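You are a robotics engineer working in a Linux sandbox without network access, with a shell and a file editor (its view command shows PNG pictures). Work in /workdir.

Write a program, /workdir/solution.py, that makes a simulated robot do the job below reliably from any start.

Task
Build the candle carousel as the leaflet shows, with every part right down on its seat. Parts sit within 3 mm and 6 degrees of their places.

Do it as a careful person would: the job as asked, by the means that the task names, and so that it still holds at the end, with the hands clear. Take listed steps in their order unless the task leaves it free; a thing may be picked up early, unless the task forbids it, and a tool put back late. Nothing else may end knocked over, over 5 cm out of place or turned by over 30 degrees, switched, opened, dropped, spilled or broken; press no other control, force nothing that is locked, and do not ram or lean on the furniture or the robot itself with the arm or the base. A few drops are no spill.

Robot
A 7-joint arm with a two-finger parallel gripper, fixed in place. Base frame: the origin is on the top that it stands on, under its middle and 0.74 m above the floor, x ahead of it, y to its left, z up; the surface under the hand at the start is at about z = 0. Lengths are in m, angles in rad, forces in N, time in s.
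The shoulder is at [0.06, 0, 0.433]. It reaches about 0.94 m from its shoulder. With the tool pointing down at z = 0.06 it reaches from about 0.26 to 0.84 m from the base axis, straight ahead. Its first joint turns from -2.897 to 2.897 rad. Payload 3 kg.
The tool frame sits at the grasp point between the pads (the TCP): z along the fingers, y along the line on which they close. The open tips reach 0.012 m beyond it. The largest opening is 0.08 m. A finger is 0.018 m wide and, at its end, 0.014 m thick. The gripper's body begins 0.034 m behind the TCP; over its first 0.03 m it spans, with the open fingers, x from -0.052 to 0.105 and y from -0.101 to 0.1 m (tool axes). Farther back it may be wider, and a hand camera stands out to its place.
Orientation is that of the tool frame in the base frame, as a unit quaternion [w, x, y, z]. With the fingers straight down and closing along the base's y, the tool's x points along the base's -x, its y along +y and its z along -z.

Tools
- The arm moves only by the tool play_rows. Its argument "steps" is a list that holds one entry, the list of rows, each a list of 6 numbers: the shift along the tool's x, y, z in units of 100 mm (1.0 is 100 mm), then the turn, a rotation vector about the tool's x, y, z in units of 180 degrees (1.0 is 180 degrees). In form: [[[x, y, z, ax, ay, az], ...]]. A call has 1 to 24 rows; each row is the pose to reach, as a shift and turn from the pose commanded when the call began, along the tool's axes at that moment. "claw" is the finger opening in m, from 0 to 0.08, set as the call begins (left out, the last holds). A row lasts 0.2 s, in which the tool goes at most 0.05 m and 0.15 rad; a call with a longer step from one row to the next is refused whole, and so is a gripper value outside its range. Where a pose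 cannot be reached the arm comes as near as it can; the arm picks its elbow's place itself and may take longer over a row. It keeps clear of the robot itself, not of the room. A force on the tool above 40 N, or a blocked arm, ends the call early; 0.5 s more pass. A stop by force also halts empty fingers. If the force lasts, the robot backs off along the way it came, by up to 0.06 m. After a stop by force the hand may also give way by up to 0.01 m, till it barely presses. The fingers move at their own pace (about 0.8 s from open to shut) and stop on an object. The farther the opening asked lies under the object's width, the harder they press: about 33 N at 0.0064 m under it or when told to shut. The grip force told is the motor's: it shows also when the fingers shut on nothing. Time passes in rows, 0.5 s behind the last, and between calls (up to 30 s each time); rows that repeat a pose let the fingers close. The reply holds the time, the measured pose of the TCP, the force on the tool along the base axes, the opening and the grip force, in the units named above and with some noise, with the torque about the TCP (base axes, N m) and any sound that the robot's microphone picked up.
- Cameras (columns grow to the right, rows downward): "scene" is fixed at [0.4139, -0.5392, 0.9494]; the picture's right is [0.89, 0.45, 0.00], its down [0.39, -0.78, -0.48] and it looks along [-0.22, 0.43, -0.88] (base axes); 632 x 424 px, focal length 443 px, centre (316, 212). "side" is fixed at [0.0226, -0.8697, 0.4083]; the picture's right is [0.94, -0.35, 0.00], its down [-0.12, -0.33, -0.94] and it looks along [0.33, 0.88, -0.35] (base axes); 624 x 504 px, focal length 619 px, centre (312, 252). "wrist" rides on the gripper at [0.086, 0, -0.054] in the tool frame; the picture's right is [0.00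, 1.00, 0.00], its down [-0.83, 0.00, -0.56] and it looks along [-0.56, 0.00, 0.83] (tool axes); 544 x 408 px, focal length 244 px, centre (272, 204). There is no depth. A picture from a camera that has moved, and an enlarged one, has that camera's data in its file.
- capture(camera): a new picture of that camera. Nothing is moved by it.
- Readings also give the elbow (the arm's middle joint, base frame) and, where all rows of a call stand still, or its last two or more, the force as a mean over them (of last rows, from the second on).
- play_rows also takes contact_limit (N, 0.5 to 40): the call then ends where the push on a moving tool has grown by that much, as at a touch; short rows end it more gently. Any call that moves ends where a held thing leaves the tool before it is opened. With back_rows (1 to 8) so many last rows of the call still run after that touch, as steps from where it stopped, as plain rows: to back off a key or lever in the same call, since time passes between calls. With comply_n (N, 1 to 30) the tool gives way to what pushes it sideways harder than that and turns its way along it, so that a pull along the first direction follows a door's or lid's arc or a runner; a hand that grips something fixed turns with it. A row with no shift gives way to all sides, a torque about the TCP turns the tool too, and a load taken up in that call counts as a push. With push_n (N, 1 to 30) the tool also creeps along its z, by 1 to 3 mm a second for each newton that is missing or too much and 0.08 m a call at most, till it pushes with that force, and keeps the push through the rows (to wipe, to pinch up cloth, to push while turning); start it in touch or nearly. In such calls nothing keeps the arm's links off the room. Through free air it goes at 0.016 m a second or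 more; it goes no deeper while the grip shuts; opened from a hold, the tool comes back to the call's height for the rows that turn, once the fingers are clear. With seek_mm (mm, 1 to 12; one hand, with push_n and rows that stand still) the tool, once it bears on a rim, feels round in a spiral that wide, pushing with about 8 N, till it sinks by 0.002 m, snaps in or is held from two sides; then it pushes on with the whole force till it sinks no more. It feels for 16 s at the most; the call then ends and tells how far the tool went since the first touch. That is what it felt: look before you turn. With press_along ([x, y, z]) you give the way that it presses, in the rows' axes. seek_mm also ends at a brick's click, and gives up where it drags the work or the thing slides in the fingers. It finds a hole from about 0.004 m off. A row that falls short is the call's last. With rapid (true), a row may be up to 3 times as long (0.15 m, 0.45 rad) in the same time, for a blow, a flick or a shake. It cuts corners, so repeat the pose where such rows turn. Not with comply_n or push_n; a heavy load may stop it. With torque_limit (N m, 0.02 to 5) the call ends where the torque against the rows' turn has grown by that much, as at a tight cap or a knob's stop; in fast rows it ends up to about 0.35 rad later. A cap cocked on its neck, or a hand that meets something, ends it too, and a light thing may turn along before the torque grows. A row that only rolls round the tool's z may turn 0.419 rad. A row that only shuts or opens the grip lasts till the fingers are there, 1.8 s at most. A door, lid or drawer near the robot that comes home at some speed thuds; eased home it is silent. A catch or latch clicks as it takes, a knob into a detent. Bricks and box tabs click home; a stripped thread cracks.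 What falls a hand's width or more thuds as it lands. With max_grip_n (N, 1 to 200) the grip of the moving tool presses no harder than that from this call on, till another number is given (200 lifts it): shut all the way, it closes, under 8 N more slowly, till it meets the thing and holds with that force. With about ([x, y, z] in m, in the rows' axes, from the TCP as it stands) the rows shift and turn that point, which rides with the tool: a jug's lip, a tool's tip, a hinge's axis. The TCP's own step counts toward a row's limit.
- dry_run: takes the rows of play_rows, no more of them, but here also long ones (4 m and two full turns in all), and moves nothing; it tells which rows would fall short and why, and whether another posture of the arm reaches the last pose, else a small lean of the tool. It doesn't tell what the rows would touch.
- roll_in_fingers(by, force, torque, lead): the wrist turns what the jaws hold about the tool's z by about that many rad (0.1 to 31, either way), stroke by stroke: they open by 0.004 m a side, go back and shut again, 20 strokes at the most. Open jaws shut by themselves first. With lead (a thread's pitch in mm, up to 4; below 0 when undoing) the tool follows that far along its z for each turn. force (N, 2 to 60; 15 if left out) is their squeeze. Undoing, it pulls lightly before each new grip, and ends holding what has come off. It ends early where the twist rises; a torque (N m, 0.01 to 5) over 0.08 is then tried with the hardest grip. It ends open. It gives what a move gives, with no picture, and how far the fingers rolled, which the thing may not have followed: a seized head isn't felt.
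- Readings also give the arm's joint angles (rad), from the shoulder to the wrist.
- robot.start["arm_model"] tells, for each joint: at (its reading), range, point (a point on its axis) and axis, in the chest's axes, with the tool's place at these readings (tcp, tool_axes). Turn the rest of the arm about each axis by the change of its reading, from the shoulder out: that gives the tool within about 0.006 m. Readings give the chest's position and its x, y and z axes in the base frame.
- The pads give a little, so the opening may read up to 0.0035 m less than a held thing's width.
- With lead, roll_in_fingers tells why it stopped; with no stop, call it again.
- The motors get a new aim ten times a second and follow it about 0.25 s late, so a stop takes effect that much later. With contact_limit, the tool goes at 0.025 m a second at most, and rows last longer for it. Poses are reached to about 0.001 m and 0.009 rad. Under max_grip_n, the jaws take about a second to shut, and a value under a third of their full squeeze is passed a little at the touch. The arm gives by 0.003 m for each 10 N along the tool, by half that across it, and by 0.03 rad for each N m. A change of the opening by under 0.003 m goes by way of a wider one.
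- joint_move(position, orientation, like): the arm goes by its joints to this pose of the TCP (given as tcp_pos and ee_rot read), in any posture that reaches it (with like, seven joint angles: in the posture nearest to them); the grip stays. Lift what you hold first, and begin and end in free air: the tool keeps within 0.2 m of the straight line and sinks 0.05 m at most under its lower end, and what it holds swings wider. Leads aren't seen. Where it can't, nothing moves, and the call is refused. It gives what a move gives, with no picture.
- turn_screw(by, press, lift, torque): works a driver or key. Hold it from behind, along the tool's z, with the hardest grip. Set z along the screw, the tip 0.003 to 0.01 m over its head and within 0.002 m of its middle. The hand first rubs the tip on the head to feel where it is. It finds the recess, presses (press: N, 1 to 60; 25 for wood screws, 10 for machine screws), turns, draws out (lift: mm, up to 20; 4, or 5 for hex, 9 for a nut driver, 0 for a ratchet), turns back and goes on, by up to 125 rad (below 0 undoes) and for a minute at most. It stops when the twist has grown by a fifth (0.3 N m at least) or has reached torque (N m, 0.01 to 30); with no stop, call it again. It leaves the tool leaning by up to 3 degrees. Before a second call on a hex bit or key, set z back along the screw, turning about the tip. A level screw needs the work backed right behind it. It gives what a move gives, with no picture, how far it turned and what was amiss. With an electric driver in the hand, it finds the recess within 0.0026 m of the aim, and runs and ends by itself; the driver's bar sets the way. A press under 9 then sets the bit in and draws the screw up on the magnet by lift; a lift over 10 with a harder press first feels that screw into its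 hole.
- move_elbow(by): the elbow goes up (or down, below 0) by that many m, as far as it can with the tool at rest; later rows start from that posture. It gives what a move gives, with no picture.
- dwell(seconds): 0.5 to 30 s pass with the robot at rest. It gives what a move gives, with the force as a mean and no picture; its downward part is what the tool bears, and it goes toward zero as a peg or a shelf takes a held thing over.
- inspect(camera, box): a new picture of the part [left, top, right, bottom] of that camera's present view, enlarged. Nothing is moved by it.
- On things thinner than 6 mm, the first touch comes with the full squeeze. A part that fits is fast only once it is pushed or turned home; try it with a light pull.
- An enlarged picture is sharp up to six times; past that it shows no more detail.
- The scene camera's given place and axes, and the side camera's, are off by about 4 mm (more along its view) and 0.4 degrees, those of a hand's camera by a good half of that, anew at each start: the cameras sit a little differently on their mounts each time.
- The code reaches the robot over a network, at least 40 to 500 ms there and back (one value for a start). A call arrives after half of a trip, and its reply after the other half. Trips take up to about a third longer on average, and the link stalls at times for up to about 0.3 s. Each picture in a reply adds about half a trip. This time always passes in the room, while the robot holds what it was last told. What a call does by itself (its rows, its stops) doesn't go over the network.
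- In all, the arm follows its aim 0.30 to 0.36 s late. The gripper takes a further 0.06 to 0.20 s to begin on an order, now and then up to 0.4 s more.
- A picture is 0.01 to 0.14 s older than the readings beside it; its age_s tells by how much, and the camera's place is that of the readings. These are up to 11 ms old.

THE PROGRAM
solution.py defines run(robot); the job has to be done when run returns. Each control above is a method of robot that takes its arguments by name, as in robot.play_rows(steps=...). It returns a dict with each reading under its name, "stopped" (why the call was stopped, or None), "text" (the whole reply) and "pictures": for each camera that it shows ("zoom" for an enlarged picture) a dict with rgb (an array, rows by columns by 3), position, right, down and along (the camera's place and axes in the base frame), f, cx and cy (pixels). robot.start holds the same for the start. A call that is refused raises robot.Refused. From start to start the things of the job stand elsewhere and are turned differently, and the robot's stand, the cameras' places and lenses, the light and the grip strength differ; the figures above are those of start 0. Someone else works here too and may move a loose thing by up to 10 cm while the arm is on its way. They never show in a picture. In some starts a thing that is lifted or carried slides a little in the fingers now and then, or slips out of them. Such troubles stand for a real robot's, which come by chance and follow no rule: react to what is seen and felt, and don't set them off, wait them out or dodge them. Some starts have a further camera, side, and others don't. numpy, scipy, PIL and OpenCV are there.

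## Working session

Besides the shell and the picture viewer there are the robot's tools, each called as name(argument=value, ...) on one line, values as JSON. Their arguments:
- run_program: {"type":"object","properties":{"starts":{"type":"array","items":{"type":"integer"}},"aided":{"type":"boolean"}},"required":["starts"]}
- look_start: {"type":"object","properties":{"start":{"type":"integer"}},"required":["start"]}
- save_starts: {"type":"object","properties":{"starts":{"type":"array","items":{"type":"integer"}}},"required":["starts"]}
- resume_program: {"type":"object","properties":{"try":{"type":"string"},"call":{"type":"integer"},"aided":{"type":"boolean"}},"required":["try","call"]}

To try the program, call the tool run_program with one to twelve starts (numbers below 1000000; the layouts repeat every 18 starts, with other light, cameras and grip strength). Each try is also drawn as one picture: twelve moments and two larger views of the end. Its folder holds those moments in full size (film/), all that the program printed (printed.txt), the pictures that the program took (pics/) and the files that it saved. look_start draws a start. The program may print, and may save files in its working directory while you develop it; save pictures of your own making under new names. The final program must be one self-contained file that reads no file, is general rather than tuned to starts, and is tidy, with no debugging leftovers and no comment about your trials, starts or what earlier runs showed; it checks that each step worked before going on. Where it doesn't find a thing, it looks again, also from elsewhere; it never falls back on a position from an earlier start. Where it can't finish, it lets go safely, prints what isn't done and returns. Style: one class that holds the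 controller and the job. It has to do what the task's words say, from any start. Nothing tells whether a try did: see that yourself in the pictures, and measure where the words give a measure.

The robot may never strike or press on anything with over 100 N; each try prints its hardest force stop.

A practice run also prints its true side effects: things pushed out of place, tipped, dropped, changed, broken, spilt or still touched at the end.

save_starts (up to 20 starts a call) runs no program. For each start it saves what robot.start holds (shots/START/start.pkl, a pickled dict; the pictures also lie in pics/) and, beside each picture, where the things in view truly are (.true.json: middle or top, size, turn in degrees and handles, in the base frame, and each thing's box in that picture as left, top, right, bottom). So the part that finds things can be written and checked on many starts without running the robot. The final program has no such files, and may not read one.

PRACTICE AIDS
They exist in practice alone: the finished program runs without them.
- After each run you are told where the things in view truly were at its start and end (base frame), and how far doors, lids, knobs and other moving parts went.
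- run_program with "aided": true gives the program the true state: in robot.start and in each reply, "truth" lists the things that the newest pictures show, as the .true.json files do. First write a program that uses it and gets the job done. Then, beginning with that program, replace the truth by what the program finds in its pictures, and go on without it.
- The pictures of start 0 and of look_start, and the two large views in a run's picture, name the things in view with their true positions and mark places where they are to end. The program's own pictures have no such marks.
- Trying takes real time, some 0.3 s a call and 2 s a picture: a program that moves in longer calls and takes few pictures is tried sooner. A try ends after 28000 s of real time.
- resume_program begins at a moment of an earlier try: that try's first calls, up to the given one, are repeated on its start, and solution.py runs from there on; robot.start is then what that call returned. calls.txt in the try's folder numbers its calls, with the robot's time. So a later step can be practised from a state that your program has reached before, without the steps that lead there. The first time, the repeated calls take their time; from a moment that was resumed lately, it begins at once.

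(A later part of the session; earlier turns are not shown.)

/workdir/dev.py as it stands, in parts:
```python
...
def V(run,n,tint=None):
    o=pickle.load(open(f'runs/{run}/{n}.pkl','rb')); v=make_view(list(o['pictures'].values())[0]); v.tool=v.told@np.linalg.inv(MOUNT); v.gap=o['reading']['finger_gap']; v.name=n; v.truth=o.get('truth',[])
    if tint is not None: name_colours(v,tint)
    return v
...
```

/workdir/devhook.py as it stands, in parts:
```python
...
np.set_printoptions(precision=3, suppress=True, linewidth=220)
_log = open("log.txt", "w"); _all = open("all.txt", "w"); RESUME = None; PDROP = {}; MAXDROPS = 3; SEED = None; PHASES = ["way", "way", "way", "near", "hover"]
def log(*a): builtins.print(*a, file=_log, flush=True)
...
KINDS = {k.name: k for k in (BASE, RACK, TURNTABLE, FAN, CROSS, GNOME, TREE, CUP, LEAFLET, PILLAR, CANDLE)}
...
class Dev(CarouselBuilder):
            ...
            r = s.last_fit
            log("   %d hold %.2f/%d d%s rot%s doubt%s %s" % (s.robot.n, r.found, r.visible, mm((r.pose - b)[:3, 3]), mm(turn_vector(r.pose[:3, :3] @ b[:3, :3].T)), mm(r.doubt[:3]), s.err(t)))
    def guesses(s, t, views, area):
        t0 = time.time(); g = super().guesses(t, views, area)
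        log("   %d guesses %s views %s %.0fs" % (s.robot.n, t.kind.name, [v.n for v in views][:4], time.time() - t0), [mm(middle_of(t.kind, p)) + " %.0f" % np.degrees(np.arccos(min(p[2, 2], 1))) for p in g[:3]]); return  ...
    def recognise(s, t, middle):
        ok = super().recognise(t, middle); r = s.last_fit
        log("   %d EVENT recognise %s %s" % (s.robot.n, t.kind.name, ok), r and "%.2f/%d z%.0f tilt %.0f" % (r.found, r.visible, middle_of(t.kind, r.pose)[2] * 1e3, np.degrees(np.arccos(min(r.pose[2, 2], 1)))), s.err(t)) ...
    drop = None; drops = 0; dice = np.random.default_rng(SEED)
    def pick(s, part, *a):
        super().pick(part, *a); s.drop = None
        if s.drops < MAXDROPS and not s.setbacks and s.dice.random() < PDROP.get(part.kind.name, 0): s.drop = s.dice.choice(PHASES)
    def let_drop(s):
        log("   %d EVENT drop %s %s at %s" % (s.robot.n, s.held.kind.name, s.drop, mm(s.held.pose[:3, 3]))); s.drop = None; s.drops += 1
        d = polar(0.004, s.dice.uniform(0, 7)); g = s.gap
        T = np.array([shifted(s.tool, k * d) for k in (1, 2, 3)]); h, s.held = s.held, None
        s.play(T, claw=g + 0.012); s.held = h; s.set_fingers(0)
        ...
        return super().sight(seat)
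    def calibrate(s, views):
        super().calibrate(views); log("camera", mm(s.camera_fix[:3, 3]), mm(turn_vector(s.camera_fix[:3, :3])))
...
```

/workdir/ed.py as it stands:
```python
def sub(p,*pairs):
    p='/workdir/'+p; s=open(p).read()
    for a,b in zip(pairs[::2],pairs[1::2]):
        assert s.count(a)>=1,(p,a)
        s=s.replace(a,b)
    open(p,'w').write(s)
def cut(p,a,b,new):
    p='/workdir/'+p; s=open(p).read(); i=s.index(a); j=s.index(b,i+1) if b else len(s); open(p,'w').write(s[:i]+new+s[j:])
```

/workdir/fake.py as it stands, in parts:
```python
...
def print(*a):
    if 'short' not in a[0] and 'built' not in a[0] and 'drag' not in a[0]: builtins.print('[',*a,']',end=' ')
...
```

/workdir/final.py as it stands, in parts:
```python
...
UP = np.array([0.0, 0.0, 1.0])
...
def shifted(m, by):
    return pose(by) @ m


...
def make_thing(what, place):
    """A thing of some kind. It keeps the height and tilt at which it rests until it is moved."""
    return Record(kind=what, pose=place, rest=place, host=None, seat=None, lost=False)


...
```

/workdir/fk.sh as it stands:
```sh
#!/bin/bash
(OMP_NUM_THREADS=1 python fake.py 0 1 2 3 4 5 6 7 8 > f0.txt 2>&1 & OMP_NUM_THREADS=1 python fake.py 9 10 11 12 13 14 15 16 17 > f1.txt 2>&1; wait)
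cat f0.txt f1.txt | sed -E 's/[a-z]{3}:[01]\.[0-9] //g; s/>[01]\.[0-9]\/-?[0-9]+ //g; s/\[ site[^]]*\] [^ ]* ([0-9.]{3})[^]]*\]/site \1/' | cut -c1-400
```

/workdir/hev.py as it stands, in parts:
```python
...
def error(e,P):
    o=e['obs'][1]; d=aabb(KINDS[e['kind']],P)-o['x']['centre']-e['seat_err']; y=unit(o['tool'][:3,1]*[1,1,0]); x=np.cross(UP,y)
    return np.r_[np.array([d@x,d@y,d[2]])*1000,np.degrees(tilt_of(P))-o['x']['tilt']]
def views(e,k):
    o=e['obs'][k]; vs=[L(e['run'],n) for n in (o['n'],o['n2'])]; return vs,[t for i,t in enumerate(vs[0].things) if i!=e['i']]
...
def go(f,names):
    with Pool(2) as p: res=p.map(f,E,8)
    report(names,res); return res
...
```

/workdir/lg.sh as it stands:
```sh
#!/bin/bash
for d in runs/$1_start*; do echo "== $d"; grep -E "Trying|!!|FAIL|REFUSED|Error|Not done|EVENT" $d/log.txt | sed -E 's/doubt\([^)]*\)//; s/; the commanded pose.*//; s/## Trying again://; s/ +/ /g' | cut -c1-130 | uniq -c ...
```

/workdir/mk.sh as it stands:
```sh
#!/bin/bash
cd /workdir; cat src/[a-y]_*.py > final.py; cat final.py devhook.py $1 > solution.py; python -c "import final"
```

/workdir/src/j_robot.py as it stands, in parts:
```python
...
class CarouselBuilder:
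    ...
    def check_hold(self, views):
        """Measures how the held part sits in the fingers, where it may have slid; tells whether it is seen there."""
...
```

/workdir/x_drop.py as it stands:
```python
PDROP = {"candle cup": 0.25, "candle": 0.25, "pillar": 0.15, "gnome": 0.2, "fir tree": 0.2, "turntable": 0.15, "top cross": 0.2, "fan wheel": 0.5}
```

```bash
cd /workdir && cat > hev3.py <<'EOF'
from hev import *
import sys
class S(CarouselBuilder):
    def __init__(s): pass
    def hiding(s,t): return s.oth
def one(e):
    what=KINDS[e['kind']]; V=[views(e,k) for k in (0,1)]; out=[]
    for sl in (0,0.007):
        b=S(); b.hold=np.linalg.inv(V[0][0][0].tool)@shifted(V[0][0][0].tool@e['hold'],sl*UP)
        for vs,others in V:
            b.tool=vs[0].tool; b.oth=others; b.held=make_thing(what,b.tool@b.hold); ok=b.check_hold(vs)
            if not ok: print('not seen',e['run'],e['kind'],b.last_fit.found,b.last_fit.visible)
        out.append(error(e,b.held.pose))
    return out
if __name__=='__main__':
    res=go(one,['0','7'])
    for e,r in zip(E,res):
        r=np.array(r)
        if abs(r[:,:2]).max()>2.2 or abs(r[:,2]).max()>3.5: print(e['run'][5:],e['kind'],e['obs'][1]['n2'],'lean %.0f'%e['obs'][1]['lean'],'tilt',e['obs'][1]['tilt'],r[0].round(1),r[1:,2].round(1))
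EOF
time OMP_NUM_THREADS=1 python hev3.py
```

```text
turntable  0        n18 mean [-0.1  0.2  0.4  0.1] sd [0.7 0.7 0.5 0.2] max [1.5 1.7 1.3 0.4]
turntable  7        n18 mean [-0.2  0.2  0.4  0. ] sd [0.7 0.7 0.5 0.3] max [1.5 1.7 1.3 0.6]
gnome      0        n18 mean [ 0.4 -0.1  1.  -0.2] sd [0.8 1.  0.8 0.9] max [1.8 2.1 2.3 3.7]
gnome      7        n18 mean [ 0.4 -0.1  1.2 -0.2] sd [0.8 1.  0.9 0.9] max [1.8 2.1 2.8 3.6]
fir tree   0        n18 mean [0.3 0.2 0.9 0.2] sd [0.7 0.6 1.3 0.8] max [1.2 1.5 5.3 2.7]
fir tree   7        n18 mean [0.3 0.2 0.9 0.2] sd [0.7 0.6 1.4 0.8] max [1.2 1.5 5.8 2.4]
pillar     0        n68 mean [0.1 0.  1.  0.2] sd [0.6 0.6 0.7 0.3] max [1.5 1.2 2.6 0.7]
pillar     7        n68 mean [0.1 0.  1.  0.2] sd [0.6 0.6 0.6 0.3] max [1.5 1.2 2.4 0.7]
candle cup 0        n58 mean [-0.1 -0.  -0.2 -0.2] sd [0.5 0.5 0.5 0.5] max [1.3 1.2 1.2 1.6]
candle cup 7        n58 mean [-0.1 -0.  -0.2 -0.2] sd [0.5 0.5 0.5 0.5] max [1.4 1.2 1.2 1.7]
candle     0        n56 mean [-0.5 -0.1 -1.1  0.1] sd [0.7 0.6 1.  0.5] max [2.  1.4 4.8 2.2]
candle     7        n56 mean [-0.5 -0.  -1.2  0.1] sd [0.7 0.6 0.9 0.5] max [2.1 1.4 3.2 2.2]
019_start10 fir tree 126 lean 62 tilt 3 [-1.  -0.5  5.3 -2.7] [5.8]
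019_start11 candle 375 lean 30 tilt 0 [-1.5  0.2 -4.8  0.4] [-0.2]
019_start8 candle 436 lean 31 tilt 1 [-0.9 -0.1 -4.1 -0.1] [-3.2]
real	0m52.273s
user	1m42.047s
sys	0m0.332s
```

```bash
cd /workdir && python - <<'EOF'
from ed import *
cut('devhook.py',"    drop = None; drops = 0;","    def calibrate(s, views):","")
sub('devhook.py','; PDROP = {}; MAXDROPS = 3; SEED = None; PHASES = ["way", "way", "way", "near", "hover"]','')
EOF
rm x_drop.py; ./mk.sh && time ./fk.sh
```

```text
0 site 1.6 calls 407 t 10
1 site 1.9 cro:3.8 (T4) calls 441 t 16
2 site 1.8 >2.3/-10 calls 400 t 10
3 site 2.3 calls 445 t 14
4 site 2.2 calls 410 t 12
5 site 1.7 calls 444 t 13
6 site 2.1 calls 424 t 12
7 site 1.4 >2.5/20 calls 404 t 9
8 site 3.9 >2.1/20 calls 447 t 16
9 site 1.8 gno:3.9 calls 427 t 11
10 site 3.2 calls 404 t 12
11 site 3.5 calls 438 t 13
12 site 3.7 >2.8/20 >2.8/-10 calls 423 t 12
13 site 1.2 >0.2/-18(L5) cup:3.5 >2.5/55 calls 402 t 8
14 site 3.5 >2.9/-10 calls 405 t 12
15 site 2.6 >2.8/20 >2.9/-10 calls 424 t 13
16 site 4.4 >2.0/20 >2.0/-18 calls 407 t 12
17 site 0.7 cup:2.7 calls 406 t 8
real	1m50.941s
user	3m29.003s
sys	0m1.453s
```

run_program(starts=[15,16,36,37,41,53,38,39,40,42,43,44], aided=true)

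```text
start 15: the program ran to its end; ended at 781 s after 494 calls; force stops 0; side effects: none; picture: runs/020_start15/film.png
truly, at the start (base frame, m): carousel base middle [0.253, 0.077, 0.02], turned -90.0 degrees; turntable middle [0.175, -0.117, 0.088], turned -70.0 degrees; fir tree middle [0.233, 0.538, 0.031], turned 125.0 degrees; gnome middle [0.245, 0.439, 0.032], turned 158.0 degrees; turned pillar middle [0.439, 0.416, 0.077], turned -96.0 degrees; candle cup middle [0.287, -0.449, 0.015], turned -157.0 degrees; thin candle middle [0.387, 0.422, 0.048], turned -96.0 degrees; turned pillar middle [0.434, 0.367, 0.077], turned -96.0 degrees; candle cup middle [0.182, -0.328, 0.015], turned 155.0 degrees; thin candle middle [0.382, 0.372, 0.048], turned -96.0 degrees; turned pillar middle [0.428, 0.317, 0.077], turned -96.0 degrees; candle cup middle [0.369, -0.084, 0.015], turned 154.0 degrees; thin candle middle [0.376, 0.322, 0.048], turned -96.0 degrees; turned pillar middle [0.423, 0.267, 0.077], turned -96.0 degrees; candle cup middle [0.441, 0.11, 0.015], turned -15.0 degrees; thin candle middle [0.371, 0.273, 0.048], turned -96.0 degrees
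truly, at the end (base frame, m): carousel base middle [0.353, 0.078, 0.02], turned -133.0 degrees; turntable middle [0.353, 0.078, 0.113], turned -44.0 degrees; fir tree middle [0.376, 0.055, 0.073], turned 16.0 degrees; gnome middle [0.329, 0.101, 0.074], turned 82.0 degrees; turned pillar middle [0.355, 0.01, 0.088], turned 124.0 degrees; candle cup middle [0.289, 0.01, 0.038], turned 85.0 degrees; thin candle middle [0.289, 0.01, 0.075], turned 46.0 degrees; turned pillar middle [0.285, 0.076, 0.088], turned -149.0 degrees; candle cup middle [0.286, 0.142, 0.038], turned -23.0 degrees; thin candle middle [0.286, 0.142, 0.075], turned 47.0 degrees; turned pillar middle [0.351, 0.146, 0.088], turned 16.0 degrees; candle cup middle [0.42, 0.014, 0.038], turned 155.0 degrees; thin candle middle [0.417, 0.145, 0.075], turned -10.0 degrees; turned pillar middle [0.421, 0.08, 0.088], turned -13.0 degrees; candle cup middle [0.417, 0.145, 0.038], turned -88.0 degrees; thin candle middle [0.42, 0.014, 0.075], turned -74.0 degrees
The carousel is built.
real 704 s, in calls 540 s

start 16: the program ran to its end; ended at 745 s after 491 calls; force stops 0; side effects: none; picture: runs/020_start16/film.png
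truly, at the start (base frame, m): carousel base middle [0.282, 0.186, 0.02], turned -85.0 degrees; turntable middle [0.219, -0.046, 0.088], turned -75.0 degrees; fir tree middle [0.008, 0.531, 0.031], turned 31.0 degrees; turned pillar middle [0.462, 0.503, 0.077], turned -109.0 degrees; candle cup middle [0.119, -0.266, 0.015], turned -169.0 degrees; thin candle middle [0.413, 0.52, 0.048], turned -109.0 degrees; turned pillar middle [0.446, 0.456, 0.077], turned -109.0 degrees; candle cup middle [0.311, -0.329, 0.015], turned -84.0 degrees; thin candle middle [0.397, 0.473, 0.048], turned -109.0 degrees; turned pillar middle [0.43, 0.408, 0.077], turned -109.0 degrees; candle cup middle [0.188, -0.168, 0.015], turned -21.0 degrees; thin candle middle [0.381, 0.425, 0.048], turned -109.0 degrees; turned pillar middle [0.414, 0.361, 0.077], turned -109.0 degrees; candle cup middle [0.402, 0.008, 0.015], turned 176.0 degrees; thin candle middle [0.364, 0.378, 0.048], turned -109.0 degrees; top cross middle [0.215, 0.422, 0.006], turned -41.0 degrees
truly, at the end (base frame, m): carousel base middle [0.301, 0.225, 0.02], turned -106.0 degrees; turntable middle [0.301, 0.225, 0.113], turned -17.0 degrees; fir tree middle [0.332, 0.216, 0.073], turned -61.0 degrees; gnome middle [0.27, 0.235, 0.074], turned -140.0 degrees; turned pillar middle [0.335, 0.166, 0.088], turned 105.0 degrees; candle cup middle [0.212, 0.25, 0.038], turned 69.0 degrees; thin candle middle [0.276, 0.136, 0.075], turned 45.0 degrees; turned pillar middle [0.242, 0.192, 0.088], turned -121.0 degrees; candle cup middle [0.276, 0.136, 0.038], turned -143.0 degrees; thin candle middle [0.213, 0.25, 0.075], turned 105.0 degrees; turned pillar middle [0.268, 0.285, 0.088], turned 44.0 degrees; candle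 cup middle [0.327, 0.315, 0.038], turned 117.0 degrees; thin candle middle [0.327, 0.315, 0.075], turned -1.0 degrees; turned pillar middle [0.361, 0.259, 0.088], turned 14.0 degrees; candle cup middle [0.391, 0.2, 0.038], turned -79.0 degrees; thin candle middle [0.391, 0.201, 0.075], turned -165.0 degrees
The carousel is built.
real 691 s, in calls 524 s

start 36: the program ran to its end; ended at 1100 s after 759 calls; force stops 0; side effects: none; picture: runs/020_start36/film.png
truly, at the start (base frame, m): carousel base middle [0.275, 0.07, 0.02], turned -90.0 degrees; turntable middle [0.195, -0.159, 0.088], turned -72.0 degrees; fir tree middle [0.217, 0.506, 0.031], turned 87.0 degrees; gnome middle [0.048, 0.363, 0.032], turned 142.0 degrees; turned pillar middle [0.346, 0.429, 0.077], turned -81.0 degrees; candle cup middle [0.199, -0.271, 0.015], turned -32.0 degrees; thin candle middle [0.294, 0.42, 0.048], turned -81.0 degrees; turned pillar middle [0.354, 0.379, 0.077], turned -81.0 degrees; candle cup middle [0.288, -0.438, 0.015], turned -4.0 degrees; thin candle middle [0.303, 0.371, 0.048], turned -81.0 degrees; turned pillar middle [0.362, 0.33, 0.077], turned -81.0 degrees; candle cup middle [0.103, -0.3, 0.015], turned -90.0 degrees; thin candle middle [0.311, 0.321, 0.048], turned -81.0 degrees; turned pillar middle [0.37, 0.281, 0.077], turned -81.0 degrees; candle cup middle [0.33, -0.079, 0.015], turned -110.0 degrees; thin candle middle [0.319, 0.272, 0.048], turned -81.0 degrees
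truly, at the end (base frame, m): carousel base middle [0.353, 0.07, 0.02], turned -48.0 degrees; turntable middle [0.353, 0.07, 0.113], turned -50.0 degrees; fir tree middle [0.374, 0.045, 0.073], turned -21.0 degrees; turned pillar middle [0.357, 0.138, 0.088], turned -93.0 degrees; candle cup middle [0.284, 0.008, 0.038], turned -94.0 degrees; thin candle middle [0.421, 0.133, 0.075], turned -108.0 degrees; turned pillar middle [0.421, 0.067, 0.088], turned -18.0 degrees; candle cup middle [0.422, 0.133, 0.038], turned 53.0 degrees; thin candle middle [0.415, 0.001, 0.075], turned -92.0 degrees; turned pillar middle [0.35, 0.002, 0.088], turned -78.0 degrees; candle cup middle [0.415, 0.001, 0.038], turned -32.0 degrees; thin candle middle [0.284, 0.008, 0.075], turned -168.0 degrees; turned pillar middle [0.285, 0.074, 0.088], turned 42.0 degrees; candle cup middle [0.291, 0.139, 0.038], turned 22.0 degrees; thin candle middle [0.291, 0.139, 0.075], turned -167.0 degrees; top cross middle [0.353, 0.07, 0.144], turned 177.0 degrees
Giving up: too many mishaps in a row.
Not done: fir tree.
real 892 s, in calls 693 s

start 37: the program ran to its end; ended at 973 s after 556 calls; force stops 2, the hardest at 40 N; side effects: none; picture: runs/020_start37/film.png
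truly, at the start (base frame, m): carousel base middle [0.254, -0.014, 0.02], turned -93.0 degrees; turntable middle [0.163, -0.23, 0.088], turned -56.0 degrees; fir tree middle [0.481, 0.321, 0.031], turned -58.0 degrees; gnome middle [0.191, 0.353, 0.032], turned -57.0 degrees; turned pillar middle [0.314, 0.353, 0.077], turned -64.0 degrees; candle cup middle [0.362, -0.561, 0.015], turned -171.0 degrees; thin candle middle [0.267, 0.33, 0.048], turned -64.0 degrees; turned pillar middle [0.336, 0.308, 0.077], turned -64.0 degrees; candle cup middle [0.181, -0.39, 0.015], turned 61.0 degrees; thin candle middle [0.289, 0.285, 0.048], turned -64.0 degrees; turned pillar middle [0.358, 0.263, 0.077], turned -64.0 degrees; candle cup middle [0.337, -0.495, 0.015], turned -5.0 degrees; thin candle middle [0.312, 0.24, 0.048], turned -64.0 degrees; turned pillar middle [0.38, 0.218, 0.077], turned -64.0 degrees; candle cup middle [0.413, -0.145, 0.015], turned -142.0 degrees; thin candle middle [0.334, 0.195, 0.048], turned -64.0 degrees
truly, at the end (base frame, m): carousel base middle [0.353, -0.013, 0.02], turned -137.0 degrees; turntable middle [0.353, -0.013, 0.113], turned -45.0 degrees; fir tree middle [0.376, -0.036, 0.073], turned -120.0 degrees; gnome middle [0.33, 0.011, 0.074], turned -89.0 degrees; turned pillar middle [0.351, -0.081, 0.088], turned 163.0 degrees; candle cup middle [0.286, -0.076, 0.038], turned -69.0 degrees; thin candle middle [0.286, -0.076, 0.075], turned 72.0 degrees; turned pillar middle [0.285, -0.01, 0.088], turned -152.0 degrees; candle cup middle [0.422, 0.05, 0.038], turned 161.0 degrees; thin candle middle [0.29, 0.056, 0.075], turned 46.0 degrees; turned pillar middle [0.356, 0.055, 0.088], turned 13.0 degrees; candle cup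 middle [0.29, 0.055, 0.038], turned -111.0 degrees; thin candle middle [0.422, 0.051, 0.075], turned -31.0 degrees; turned pillar middle [0.422, -0.016, 0.088], turned -32.0 degrees; candle cup middle [0.416, -0.082, 0.038], turned -128.0 degrees; thin candle middle [0.416, -0.082, 0.075], turned -92.0 degrees
The carousel is built.
real 797 s, in calls 642 s

start 41: the program ran to its end; ended at 690 s after 469 calls; force stops 0; side effects: none; picture: runs/020_start41/film.png
truly, at the start (base frame, m): carousel base middle [0.269, 0.055, 0.02], turned -89.0 degrees; turntable middle [0.152, -0.197, 0.088], turned -41.0 degrees; fir tree middle [0.038, 0.279, 0.031], turned -4.0 degrees; gnome middle [0.439, 0.32, 0.032], turned 154.0 degrees; turned pillar middle [0.36, 0.386, 0.077], turned -89.0 degrees; candle cup middle [0.366, -0.141, 0.015], turned 10.0 degrees; thin candle middle [0.308, 0.385, 0.048], turned -89.0 degrees; turned pillar middle [0.36, 0.336, 0.077], turned -89.0 degrees; candle cup middle [0.311, -0.491, 0.015], turned -108.0 degrees; thin candle middle [0.308, 0.335, 0.048], turned -89.0 degrees; turned pillar middle [0.361, 0.286, 0.077], turned -89.0 degrees; candle cup middle [0.194, -0.361, 0.015], turned 159.0 degrees; thin candle middle [0.309, 0.285, 0.048], turned -89.0 degrees; turned pillar middle [0.361, 0.236, 0.077], turned -89.0 degrees; candle cup middle [0.421, -0.005, 0.015], turned -3.0 degrees; thin candle middle [0.309, 0.235, 0.048], turned -89.0 degrees
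truly, at the end (base frame, m): carousel base middle [0.409, 0.055, 0.02], turned -111.0 degrees; turntable middle [0.409, 0.055, 0.113], turned 70.0 degrees; fir tree middle [0.398, 0.023, 0.073], turned 170.0 degrees; gnome middle [0.42, 0.086, 0.074], turned 164.0 degrees; turned pillar middle [0.472, 0.082, 0.088], turned -141.0 degrees; candle cup middle [0.443, 0.142, 0.038], turned 109.0 degrees; thin candle middle [0.375, -0.031, 0.075], turned 98.0 degrees; turned pillar middle [0.436, -0.008, 0.088], turned -36.0 degrees; candle cup middle [0.495, 0.021, 0.038], turned 110.0 degrees; thin candle middle [0.323, 0.089, 0.075], turned 69.0 degrees; turned pillar middle [0.347, 0.028, 0.088], turned -112.0 degrees; candle cup middle [0.375, -0.031, 0.038], turned 153.0 degrees; thin candle middle [0.443, 0.142, 0.075], turned 9.0 degrees; turned pillar middle [0.382, 0.118, 0.088], turned 9.0 degrees; candle cup middle [0.322, 0.089, 0.038], turned 50.0 degrees; thin candle middle [0.495, 0.021, 0.075], turned -81.0 degrees
The carousel is built.
real 662 s, in calls 503 s

start 53: the program ran to its end; ended at 1146 s after 770 calls; force stops 0; side effects: none; picture: runs/020_start53/film.png
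truly, at the start (base frame, m): carousel base middle [0.259, 0.393, 0.02], turned -94.0 degrees; turntable middle [0.186, 0.164, 0.088], turned -89.0 degrees; fir tree middle [0.235, 0.782, 0.031], turned -51.0 degrees; gnome middle [0.436, 0.669, 0.032], turned 77.0 degrees; turned pillar middle [0.37, 0.734, 0.077], turned -95.0 degrees; candle cup middle [0.245, -0.149, 0.015], turned -131.0 degrees; thin candle middle [0.318, 0.738, 0.048], turned -95.0 degrees; turned pillar middle [0.366, 0.684, 0.077], turned -95.0 degrees; candle cup middle [0.34, -0.112, 0.015], turned 15.0 degrees; thin candle middle [0.314, 0.688, 0.048], turned -95.0 degrees; turned pillar middle [0.362, 0.634, 0.077], turned -95.0 degrees; candle cup middle [0.218, 0.059, 0.015], turned -16.0 degrees; thin candle middle [0.31, 0.638, 0.048], turned -95.0 degrees; turned pillar middle [0.358, 0.584, 0.077], turned -95.0 degrees; candle cup middle [0.466, 0.414, 0.015], turned 64.0 degrees; thin candle middle [0.306, 0.588, 0.048], turned -95.0 degrees
truly, at the end (base frame, m): carousel base middle [0.26, 0.395, 0.02], turned -87.0 degrees; turntable middle [0.26, 0.395, 0.113], turned -90.0 degrees; fir tree middle [0.259, 0.362, 0.073], turned 32.0 degrees; gnome middle [0.26, 0.428, 0.074], turned -139.0 degrees; turned pillar middle [0.306, 0.445, 0.088], turned 33.0 degrees; candle cup middle [0.352, 0.399, 0.038], turned -129.0 degrees; thin candle middle [0.352, 0.399, 0.075], turned 93.0 degrees; turned pillar middle [0.31, 0.349, 0.088], turned -12.0 degrees; candle cup middle [0.264, 0.302, 0.038], turned -12.0 degrees; thin candle middle [0.264, 0.302, 0.075], turned -131.0 degrees; turned pillar middle [0.214, 0.345, 0.088], turned 152.0 degrees; candle cup middle [0.166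, 0.39, 0.038], turned 155.0 degrees; thin candle middle [0.166, 0.391, 0.075], turned 108.0 degrees; turned pillar middle [0.209, 0.441, 0.088], turned 48.0 degrees; candle cup middle [0.255, 0.488, 0.038], turned 97.0 degrees; thin candle middle [0.255, 0.488, 0.075], turned 63.0 degrees
Giving up: too many mishaps in a row.
Not done: gnome.
real 937 s, in calls 712 s

start 38: the program ran to its end; ended at 769 s after 496 calls; force stops 0; side effects: none; picture: runs/020_start38/film.png
truly, at the start (base frame, m): carousel base middle [0.264, 0.09, 0.02], turned -92.0 degrees; turntable middle [0.186, -0.162, 0.088], turned -81.0 degrees; fir tree middle [0.29, 0.461, 0.031], turned -66.0 degrees; gnome middle [0.501, 0.302, 0.032], turned 102.0 degrees; turned pillar middle [0.417, 0.444, 0.077], turned -96.0 degrees; candle cup middle [0.146, -0.445, 0.015], turned 170.0 degrees; thin candle middle [0.365, 0.449, 0.048], turned -96.0 degrees; turned pillar middle [0.412, 0.394, 0.077], turned -96.0 degrees; candle cup middle [0.183, -0.279, 0.015], turned 142.0 degrees; thin candle middle [0.36, 0.4, 0.048], turned -96.0 degrees; turned pillar middle [0.406, 0.344, 0.077], turned -96.0 degrees; candle cup middle [0.02, -0.304, 0.015], turned -48.0 degrees; thin candle middle [0.355, 0.35, 0.048], turned -96.0 degrees; turned pillar middle [0.401, 0.295, 0.077], turned -96.0 degrees; candle cup middle [0.335, -0.106, 0.015], turned 25.0 degrees; thin candle middle [0.349, 0.3, 0.048], turned -96.0 degrees
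truly, at the end (base frame, m): carousel base middle [0.345, 0.071, 0.02], turned -134.0 degrees; turntable middle [0.345, 0.071, 0.113], turned -44.0 degrees; fir tree middle [0.368, 0.048, 0.073], turned -169.0 degrees; gnome middle [0.321, 0.094, 0.074], turned -107.0 degrees; turned pillar middle [0.346, 0.002, 0.088], turned 151.0 degrees; candle cup middle [0.28, 0.004, 0.038], turned 65.0 degrees; thin candle middle [0.28, 0.004, 0.075], turned 32.0 degrees; turned pillar middle [0.277, 0.069, 0.088], turned -147.0 degrees; candle cup middle [0.409, 0.138, 0.038], turned -96.0 degrees; thin candle middle [0.278, 0.135, 0.075], turned 46.0 degrees; turned pillar middle [0.344, 0.139, 0.088], turned 16.0 degrees; candle cup middle [0.278, 0.135, 0.038], turned -139.0 degrees; thin candle middle [0.409, 0.138, 0.075], turned -14.0 degrees; turned pillar middle [0.413, 0.072, 0.088], turned -14.0 degrees; candle cup middle [0.412, 0.006, 0.038], turned 11.0 degrees; thin candle middle [0.412, 0.007, 0.075], turned -104.0 degrees
The carousel is built.
real 692 s, in calls 534 s

start 39: the program ran to its end; ended at 759 s after 488 calls; force stops 0; side effects: none; picture: runs/020_start39/film.png
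truly, at the start (base frame, m): carousel base middle [0.239, 0.09, 0.02], turned -88.0 degrees; turntable middle [0.207, -0.159, 0.088], turned -85.0 degrees; fir tree middle [0.424, 0.089, 0.031], turned -75.0 degrees; gnome middle [0.039, 0.353, 0.032], turned -93.0 degrees; turned pillar middle [0.402, 0.44, 0.077], turned -98.0 degrees; candle cup middle [0.391, 0.002, 0.015], turned 166.0 degrees; thin candle middle [0.35, 0.448, 0.048], turned -98.0 degrees; turned pillar middle [0.395, 0.391, 0.077], turned -98.0 degrees; candle cup middle [0.206, -0.289, 0.015], turned -49.0 degrees; thin candle middle [0.343, 0.398, 0.048], turned -98.0 degrees; turned pillar middle [0.388, 0.341, 0.077], turned -98.0 degrees; candle cup middle [0.134, -0.262, 0.015], turned -121.0 degrees; thin candle middle [0.336, 0.349, 0.048], turned -98.0 degrees; turned pillar middle [0.381, 0.292, 0.077], turned -98.0 degrees; candle cup middle [0.306, -0.111, 0.015], turned 119.0 degrees; thin candle middle [0.329, 0.299, 0.048], turned -98.0 degrees
truly, at the end (base frame, m): carousel base middle [0.416, 0.13, 0.02], turned -100.0 degrees; turntable middle [0.416, 0.13, 0.113], turned -10.0 degrees; fir tree middle [0.448, 0.123, 0.073], turned -84.0 degrees; gnome middle [0.383, 0.135, 0.074], turned -30.0 degrees; turned pillar middle [0.455, 0.074, 0.088], turned 140.0 degrees; candle cup middle [0.508, 0.113, 0.038], turned -115.0 degrees; thin candle middle [0.4, 0.038, 0.075], turned 95.0 degrees; turned pillar middle [0.36, 0.09, 0.088], turned -114.0 degrees; candle cup middle [0.324, 0.145, 0.038], turned -135.0 degrees; thin candle middle [0.324, 0.145, 0.075], turned 80.0 degrees; turned pillar middle [0.377, 0.185, 0.088], turned 50.0 degrees; candle cup middle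 [0.4, 0.038, 0.038], turned -131.0 degrees; thin candle middle [0.431, 0.222, 0.075], turned -10.0 degrees; turned pillar middle [0.471, 0.168, 0.088], turned -10.0 degrees; candle cup middle [0.432, 0.221, 0.038], turned 155.0 degrees; thin candle middle [0.508, 0.113, 0.075], turned -70.0 degrees
The carousel is built.
real 695 s, in calls 532 s

start 40: the program ran to its end; ended at 1158 s after 761 calls; force stops 0; side effects: none; picture: runs/020_start40/film.png
truly, at the start (base frame, m): carousel base middle [0.259, 0.133, 0.02], turned -86.0 degrees; turntable middle [0.209, -0.09, 0.088], turned -90.0 degrees; fir tree middle [0.322, 0.542, 0.031], turned 164.0 degrees; gnome middle [0.133, 0.529, 0.032], turned 165.0 degrees; turned pillar middle [0.403, 0.468, 0.077], turned -82.0 degrees; candle cup middle [0.19, -0.213, 0.015], turned -93.0 degrees; thin candle middle [0.351, 0.461, 0.048], turned -82.0 degrees; turned pillar middle [0.41, 0.418, 0.077], turned -82.0 degrees; candle cup middle [0.315, -0.411, 0.015], turned -148.0 degrees; thin candle middle [0.358, 0.411, 0.048], turned -82.0 degrees; turned pillar middle [0.417, 0.369, 0.077], turned -82.0 degrees; candle cup middle [0.128, -0.269, 0.015], turned -114.0 degrees; thin candle middle [0.365, 0.362, 0.048], turned -82.0 degrees; turned pillar middle [0.423, 0.319, 0.077], turned -82.0 degrees; candle cup middle [0.359, -0.085, 0.015], turned 73.0 degrees; thin candle middle [0.372, 0.312, 0.048], turned -82.0 degrees
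truly, at the end (base frame, m): carousel base middle [0.34, 0.115, 0.02], turned -127.0 degrees; turntable middle [0.34, 0.116, 0.113], turned -36.0 degrees; fir tree middle [0.366, 0.096, 0.073], turned 68.0 degrees; gnome middle [0.313, 0.135, 0.074], turned 144.0 degrees; turned pillar middle [0.35, 0.048, 0.088], turned 158.0 degrees; candle cup middle [0.396, 0.19, 0.038], turned 35.0 degrees; thin candle middle [0.284, 0.041, 0.075], turned 68.0 degrees; turned pillar middle [0.273, 0.105, 0.088], turned -142.0 degrees; candle cup middle [0.284, 0.041, 0.038], turned 115.0 degrees; thin candle middle [0.266, 0.17, 0.075], turned 69.0 degrees; turned pillar middle [0.33, 0.182, 0.088], turned 23.0 degrees; candle cup middle [0.266, 0.171, 0.038], turned 89.0 degrees; thin candle middle [0.395, 0.19, 0.075], turned -6.0 degrees; turned pillar middle [0.407, 0.125, 0.088], turned -7.0 degrees; candle cup middle [0.414, 0.06, 0.038], turned 51.0 degrees; thin candle middle [0.414, 0.06, 0.075], turned -96.0 degrees
Giving up: too many mishaps in a row.
Not done: fir tree.
real 901 s, in calls 709 s

start 42: the program ran to its end; ended at 741 s after 493 calls; force stops 0; side effects: none; picture: runs/020_start42/film.png
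truly, at the start (base frame, m): carousel base middle [0.272, 0.078, 0.02], turned -89.0 degrees; turntable middle [0.166, -0.143, 0.088], turned -82.0 degrees; fir tree middle [0.233, 0.503, 0.031], turned -82.0 degrees; gnome middle [0.562, 0.394, 0.032], turned 103.0 degrees; turned pillar middle [0.371, 0.427, 0.077], turned -91.0 degrees; candle cup middle [0.362, -0.078, 0.015], turned -155.0 degrees; thin candle middle [0.319, 0.429, 0.048], turned -91.0 degrees; turned pillar middle [0.37, 0.377, 0.077], turned -91.0 degrees; candle cup middle [0.103, -0.275, 0.015], turned 8.0 degrees; thin candle middle [0.318, 0.379, 0.048], turned -91.0 degrees; turned pillar middle [0.369, 0.327, 0.077], turned -91.0 degrees; candle cup middle [0.187, -0.306, 0.015], turned 11.0 degrees; thin candle middle [0.317, 0.329, 0.048], turned -91.0 degrees; turned pillar middle [0.368, 0.278, 0.077], turned -91.0 degrees; candle cup middle [0.435, 0.071, 0.015], turned -158.0 degrees; thin candle middle [0.316, 0.279, 0.048], turned -91.0 degrees
truly, at the end (base frame, m): carousel base middle [0.349, 0.099, 0.02], turned -129.0 degrees; turntable middle [0.349, 0.099, 0.113], turned 45.0 degrees; fir tree middle [0.372, 0.122, 0.073], turned 170.0 degrees; gnome middle [0.326, 0.076, 0.074], turned 72.0 degrees; turned pillar middle [0.417, 0.106, 0.088], turned -114.0 degrees; candle cup middle [0.408, 0.172, 0.038], turned -91.0 degrees; thin candle middle [0.423, 0.041, 0.075], turned 155.0 degrees; turned pillar middle [0.357, 0.031, 0.088], turned -54.0 degrees; candle cup middle [0.422, 0.041, 0.038], turned 45.0 degrees; thin candle middle [0.292, 0.026, 0.075], turned -9.0 degrees; turned pillar middle [0.282, 0.091, 0.088], turned -130.0 degrees; candle cup middle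 [0.292, 0.026, 0.038], turned 2.0 degrees; thin candle middle [0.276, 0.156, 0.075], turned 52.0 degrees; turned pillar middle [0.342, 0.166, 0.088], turned -9.0 degrees; candle cup middle [0.277, 0.156, 0.038], turned 163.0 degrees; thin candle middle [0.408, 0.172, 0.075], turned 6.0 degrees
The carousel is built.
real 708 s, in calls 534 s

start 43: the program ran to its end; ended at 669 s after 451 calls; force stops 0; side effects: none; picture: runs/020_start43/film.png
truly, at the start (base frame, m): carousel base middle [0.275, 0.07, 0.02], turned -90.0 degrees; turntable middle [0.174, -0.154, 0.088], turned -53.0 degrees; fir tree middle [0.227, 0.589, 0.031], turned 72.0 degrees; gnome middle [0.443, 0.188, 0.032], turned -63.0 degrees; turned pillar middle [0.42, 0.411, 0.077], turned -95.0 degrees; candle cup middle [0.096, -0.335, 0.015], turned -32.0 degrees; thin candle middle [0.368, 0.415, 0.048], turned -95.0 degrees; turned pillar middle [0.416, 0.361, 0.077], turned -95.0 degrees; candle cup middle [0.218, -0.342, 0.015], turned 6.0 degrees; thin candle middle [0.364, 0.365, 0.048], turned -95.0 degrees; turned pillar middle [0.411, 0.311, 0.077], turned -95.0 degrees; candle cup middle [0.13, -0.458, 0.015], turned -13.0 degrees; thin candle middle [0.36, 0.316, 0.048], turned -95.0 degrees; turned pillar middle [0.407, 0.261, 0.077], turned -95.0 degrees; candle cup middle [0.389, -0.086, 0.015], turned -103.0 degrees; thin candle middle [0.355, 0.266, 0.048], turned -95.0 degrees
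truly, at the end (base frame, m): carousel base middle [0.353, 0.07, 0.02], turned -50.0 degrees; turntable middle [0.353, 0.071, 0.113], turned -53.0 degrees; fir tree middle [0.372, 0.044, 0.073], turned -160.0 degrees; gnome middle [0.333, 0.097, 0.074], turned 49.0 degrees; turned pillar middle [0.359, 0.138, 0.088], turned -110.0 degrees; candle cup middle [0.413, -0.001, 0.038], turned -22.0 degrees; thin candle middle [0.424, 0.131, 0.075], turned -126.0 degrees; turned pillar middle [0.421, 0.064, 0.088], turned -20.0 degrees; candle cup middle [0.282, 0.011, 0.038], turned -29.0 degrees; thin candle middle [0.413, -0.001, 0.075], turned -94.0 degrees; turned pillar middle [0.347, 0.002, 0.088], turned -80.0 degrees; candle cup middle [0.424, 0.13, 0.038], turned 27.0 degrees; thin candle middle [0.282, 0.011, 0.075], turned -5.0 degrees; turned pillar middle [0.285, 0.076, 0.088], turned 70.0 degrees; candle cup middle [0.293, 0.141, 0.038], turned 43.0 degrees; thin candle middle [0.293, 0.141, 0.075], turned -170.0 degrees
The carousel is built.
real 625 s, in calls 477 s

start 44: the program ran to its end; ended at 1548 s after 784 calls; force stops 0; side effects: none; picture: runs/020_start44/film.png
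truly, at the start (base frame, m): carousel base middle [0.236, 0.199, 0.02], turned -87.0 degrees; turntable middle [0.191, -0.046, 0.088], turned -100.0 degrees; fir tree middle [0.342, 0.611, 0.031], turned 62.0 degrees; gnome middle [0.154, 0.596, 0.032], turned 77.0 degrees; turned pillar middle [0.469, 0.501, 0.077], turned -91.0 degrees; candle cup middle [0.175, -0.23, 0.015], turned -155.0 degrees; thin candle middle [0.417, 0.502, 0.048], turned -91.0 degrees; turned pillar middle [0.468, 0.451, 0.077], turned -91.0 degrees; candle cup middle [0.075, -0.223, 0.015], turned 2.0 degrees; thin candle middle [0.416, 0.452, 0.048], turned -91.0 degrees; turned pillar middle [0.467, 0.401, 0.077], turned -91.0 degrees; candle cup middle [0.394, 0.043, 0.015], turned 127.0 degrees; thin candle middle [0.415, 0.402, 0.048], turned -91.0 degrees; turned pillar middle [0.466, 0.351, 0.077], turned -91.0 degrees; candle cup middle [0.396, 0.119, 0.015], turned 27.0 degrees; thin candle middle [0.414, 0.352, 0.048], turned -91.0 degrees
truly, at the end (base frame, m): carousel base middle [0.336, 0.14, 0.02], turned -122.0 degrees; turntable middle [0.336, 0.14, 0.113], turned -35.0 degrees; fir tree middle [0.363, 0.121, 0.073], turned -31.0 degrees; gnome middle [0.309, 0.159, 0.074], turned 42.0 degrees; turned pillar middle [0.351, 0.074, 0.088], turned 103.0 degrees; candle cup middle [0.385, 0.219, 0.038], turned -36.0 degrees; thin candle middle [0.287, 0.062, 0.075], turned 58.0 degrees; turned pillar middle [0.27, 0.125, 0.088], turned -122.0 degrees; candle cup middle [0.257, 0.189, 0.038], turned -135.0 degrees; thin candle middle [0.258, 0.189, 0.075], turned 73.0 degrees; turned pillar middle [0.32, 0.206, 0.088], turned 28.0 degrees; candle cup middle [0.287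, 0.062, 0.038], turned 5.0 degrees; thin candle middle [0.384, 0.219, 0.075], turned -2.0 degrees; turned pillar middle [0.402, 0.156, 0.088], turned -2.0 degrees; candle cup middle [0.415, 0.091, 0.038], turned 10.0 degrees; thin candle middle [0.414, 0.091, 0.075], turned -77.0 degrees
Giving up: too many mishaps in a row.
Not done: gnome.
real 1097 s, in calls 876 s
```

```bash
cd /workdir && ./lg.sh 020 12
```

```text
== runs/020_start15
== runs/020_start16
 !! 256 play_rows stopped in row 9: the held thing left the tool
 the candle cup has slipped out of the fingers.
 275 EVENT recognise candle cup True 0.97/636 z16 tilt 1 err(-0.6 -0.8 0.8)
 REFUSED 336 joint_move it found no way there; nothing moved [-0.77 0.82 0.33 2.63 -2.24 -0.33 -3.24] [0.264 0.112 0.109]
== runs/020_start36
 36 see base FAIL 0.09/1103 d(0.4 1.1 0.2) z1.5 err(-93.0 -30.8 0.8) dyaw -12.0
 the base is not seen at its place.
 55 EVENT recognise base True 0.94/1879 z21 tilt 0 err(0.3 0.8 0.6) dyaw -0.3
 REFUSED 376 joint_move it found no way there; nothing moved [-1.4 0.76 0.37 2.66 -2.39 -0.36 -3.1 ] [ 0.275 -0.018 0.129]
 468 see fir tree FAIL 0.13/30 d(-0.2 0.6 0.1) z43.9 err(11.3 17.4 1.7)
 the fir tree is not seen on its seat.
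      2  the fir tree is nowhere to be seen.
 542 see fir tree FAIL 0.37/43 d(0.4 0.1 0.1) z43.8 err(11.3 17.4 1.7)
      4  the fir tree is nowhere to be seen.
 670 see fir tree FAIL 0.02/49 d(0.6 -0.1 -0.1) z43.7 err(11.3 17.4 1.7)
      2  the fir tree is nowhere to be seen.
 734 see fir tree FAIL 0.28/36 d(0.4 0.1 0.0) z43.8 err(11.3 17.4 1.7)
== runs/020_start37
 !! 42 play_rows stopped in row 11: the force on the tool passed its limit at 40 N (the readings are from after the stop)
 !! 55 play_rows stopped in row 22: the force on the tool passed its limit at 40 N (the readings are from after the stop)
 76 see turntable FAIL 0.02/379 d(-0.0 -3.3 0.3) z0.3 err(-9.3 -93.1 -0.5) dyaw 9.6
 the turntable is not seen at its place.
 94 EVENT recognise turntable True 0.94/976 z88 tilt 0 err(-1.4 1.1 -0.2) dyaw 0.2
== runs/020_start38
 the top cross has slipped out of the fingers.
 227 EVENT recognise top cross True 0.97/769 z6 tilt 0 
 the fan wheel is not where it was.
 295 EVENT recognise fan wheel True 0.98/3858 z27 tilt 0 
 REFUSED 355 joint_move it found no way there; nothing moved [-1.36 0.83 0.38 2.57 -2.55 -0.35 -2.97] [ 0.275 -0.021 0.11 ]
== runs/020_start39
== runs/020_start40
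 456 see fir tree FAIL 0.21/33 d(0.3 -0.6 -0.0) z43.6 err(8.3 20.8 1.6)
 the fir tree is not seen on its seat.
      4  the fir tree is nowhere to be seen.
 594 see fir tree FAIL 0.25/32 d(-0.2 -0.4 0.1) z43.7 err(8.3 20.8 1.6)
      3  the fir tree is nowhere to be seen.
 704 see fir tree FAIL 0.33/172 d(-0.9 0.2 -0.5) z43.1 err(8.3 20.8 1.6)
 704 EVENT recognise fir tree False 0.28/118 z105 tilt 20 err(8.3 20.8 1.6)
      2  the fir tree is nowhere to be seen.
## Not done: fir tree.
== runs/020_start41
== runs/020_start42
== runs/020_start43
== runs/020_start44
 REFUSED 351 joint_move it found no way there; nothing moved [-1.13 0.82 0.39 2.59 -2.44 -0.33 -3.04] [0.286 0.036 0.111]
 491 see gnome FAIL 0.13/60 d(-0.3 -0.9 0.8) z44.4 err(37.0 14.0 1.7)
 the gnome is not seen on its seat.
 501 see gnome FAIL 0.07/43 d(-0.1 -0.8 0.7) z44.3 err(37.0 14.0 1.7)
 the gnome is nowhere to be seen.
 533 see gnome FAIL 0.00/41 d(0.2 -0.7 0.6) z44.2 err(37.0 14.0 1.7)
 the gnome is nowhere to be seen.
 565 see gnome FAIL 0.06/82 d(-0.4 -0.5 0.7) z44.3 err(37.0 14.0 1.7)
 the gnome is nowhere to be seen.
 597 see gnome FAIL 0.09/89 d(-0.2 -0.4 0.6) z44.2 err(37.0 14.0 1.7)
      2  the gnome is nowhere to be seen.
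 661 see gnome FAIL 0.20/112 d(0.4 -0.9 0.5) z44.1 err(37.0 14.0 1.7)
== runs/020_start53
 the turntable has slipped out of the fingers.
 71 EVENT recognise turntable True 0.98/1037 z90 tilt 13 err(0.8 0.7 0.4) tilt 13 dyaw 0.6
 REFUSED 288 joint_move it found no way there; nothing moved [ 0.78 -0.06 -0.46 2.84 -1.16 0.1 -1.48] [0.397 0.181 0.231]
 REFUSED 292 joint_move it found no way there; nothing moved [ 1.55 0.4 0.06 2.26 2.5 -0.47 -1.02] [0.144 0.395 0.195]
 REFUSED 292 joint_move it found no way there; nothing moved [ 1.36 0.11 -0.02 2.44 1.81 -0.21 -1.21] [0.294 0.436 0.298]
 477 see gnome FAIL 0.42/31 d(1.2 0.9 0.3) z43.8 err(-18.1 -5.3 1.6)
 the gnome is not seen on its seat.
      5  the gnome is nowhere to be seen.
 647 see gnome FAIL 0.07/81 d(0.4 1.2 0.3) z43.8 err(-18.1 -5.3 1.6)
      3  the gnome is nowhere to be seen.
 743 see gnome FAIL 0.32/95 d(2.5 1.2 0.4) z43.9 err(-18.1 -5.3 1.6)
 the gnome is nowhere to be seen.
```

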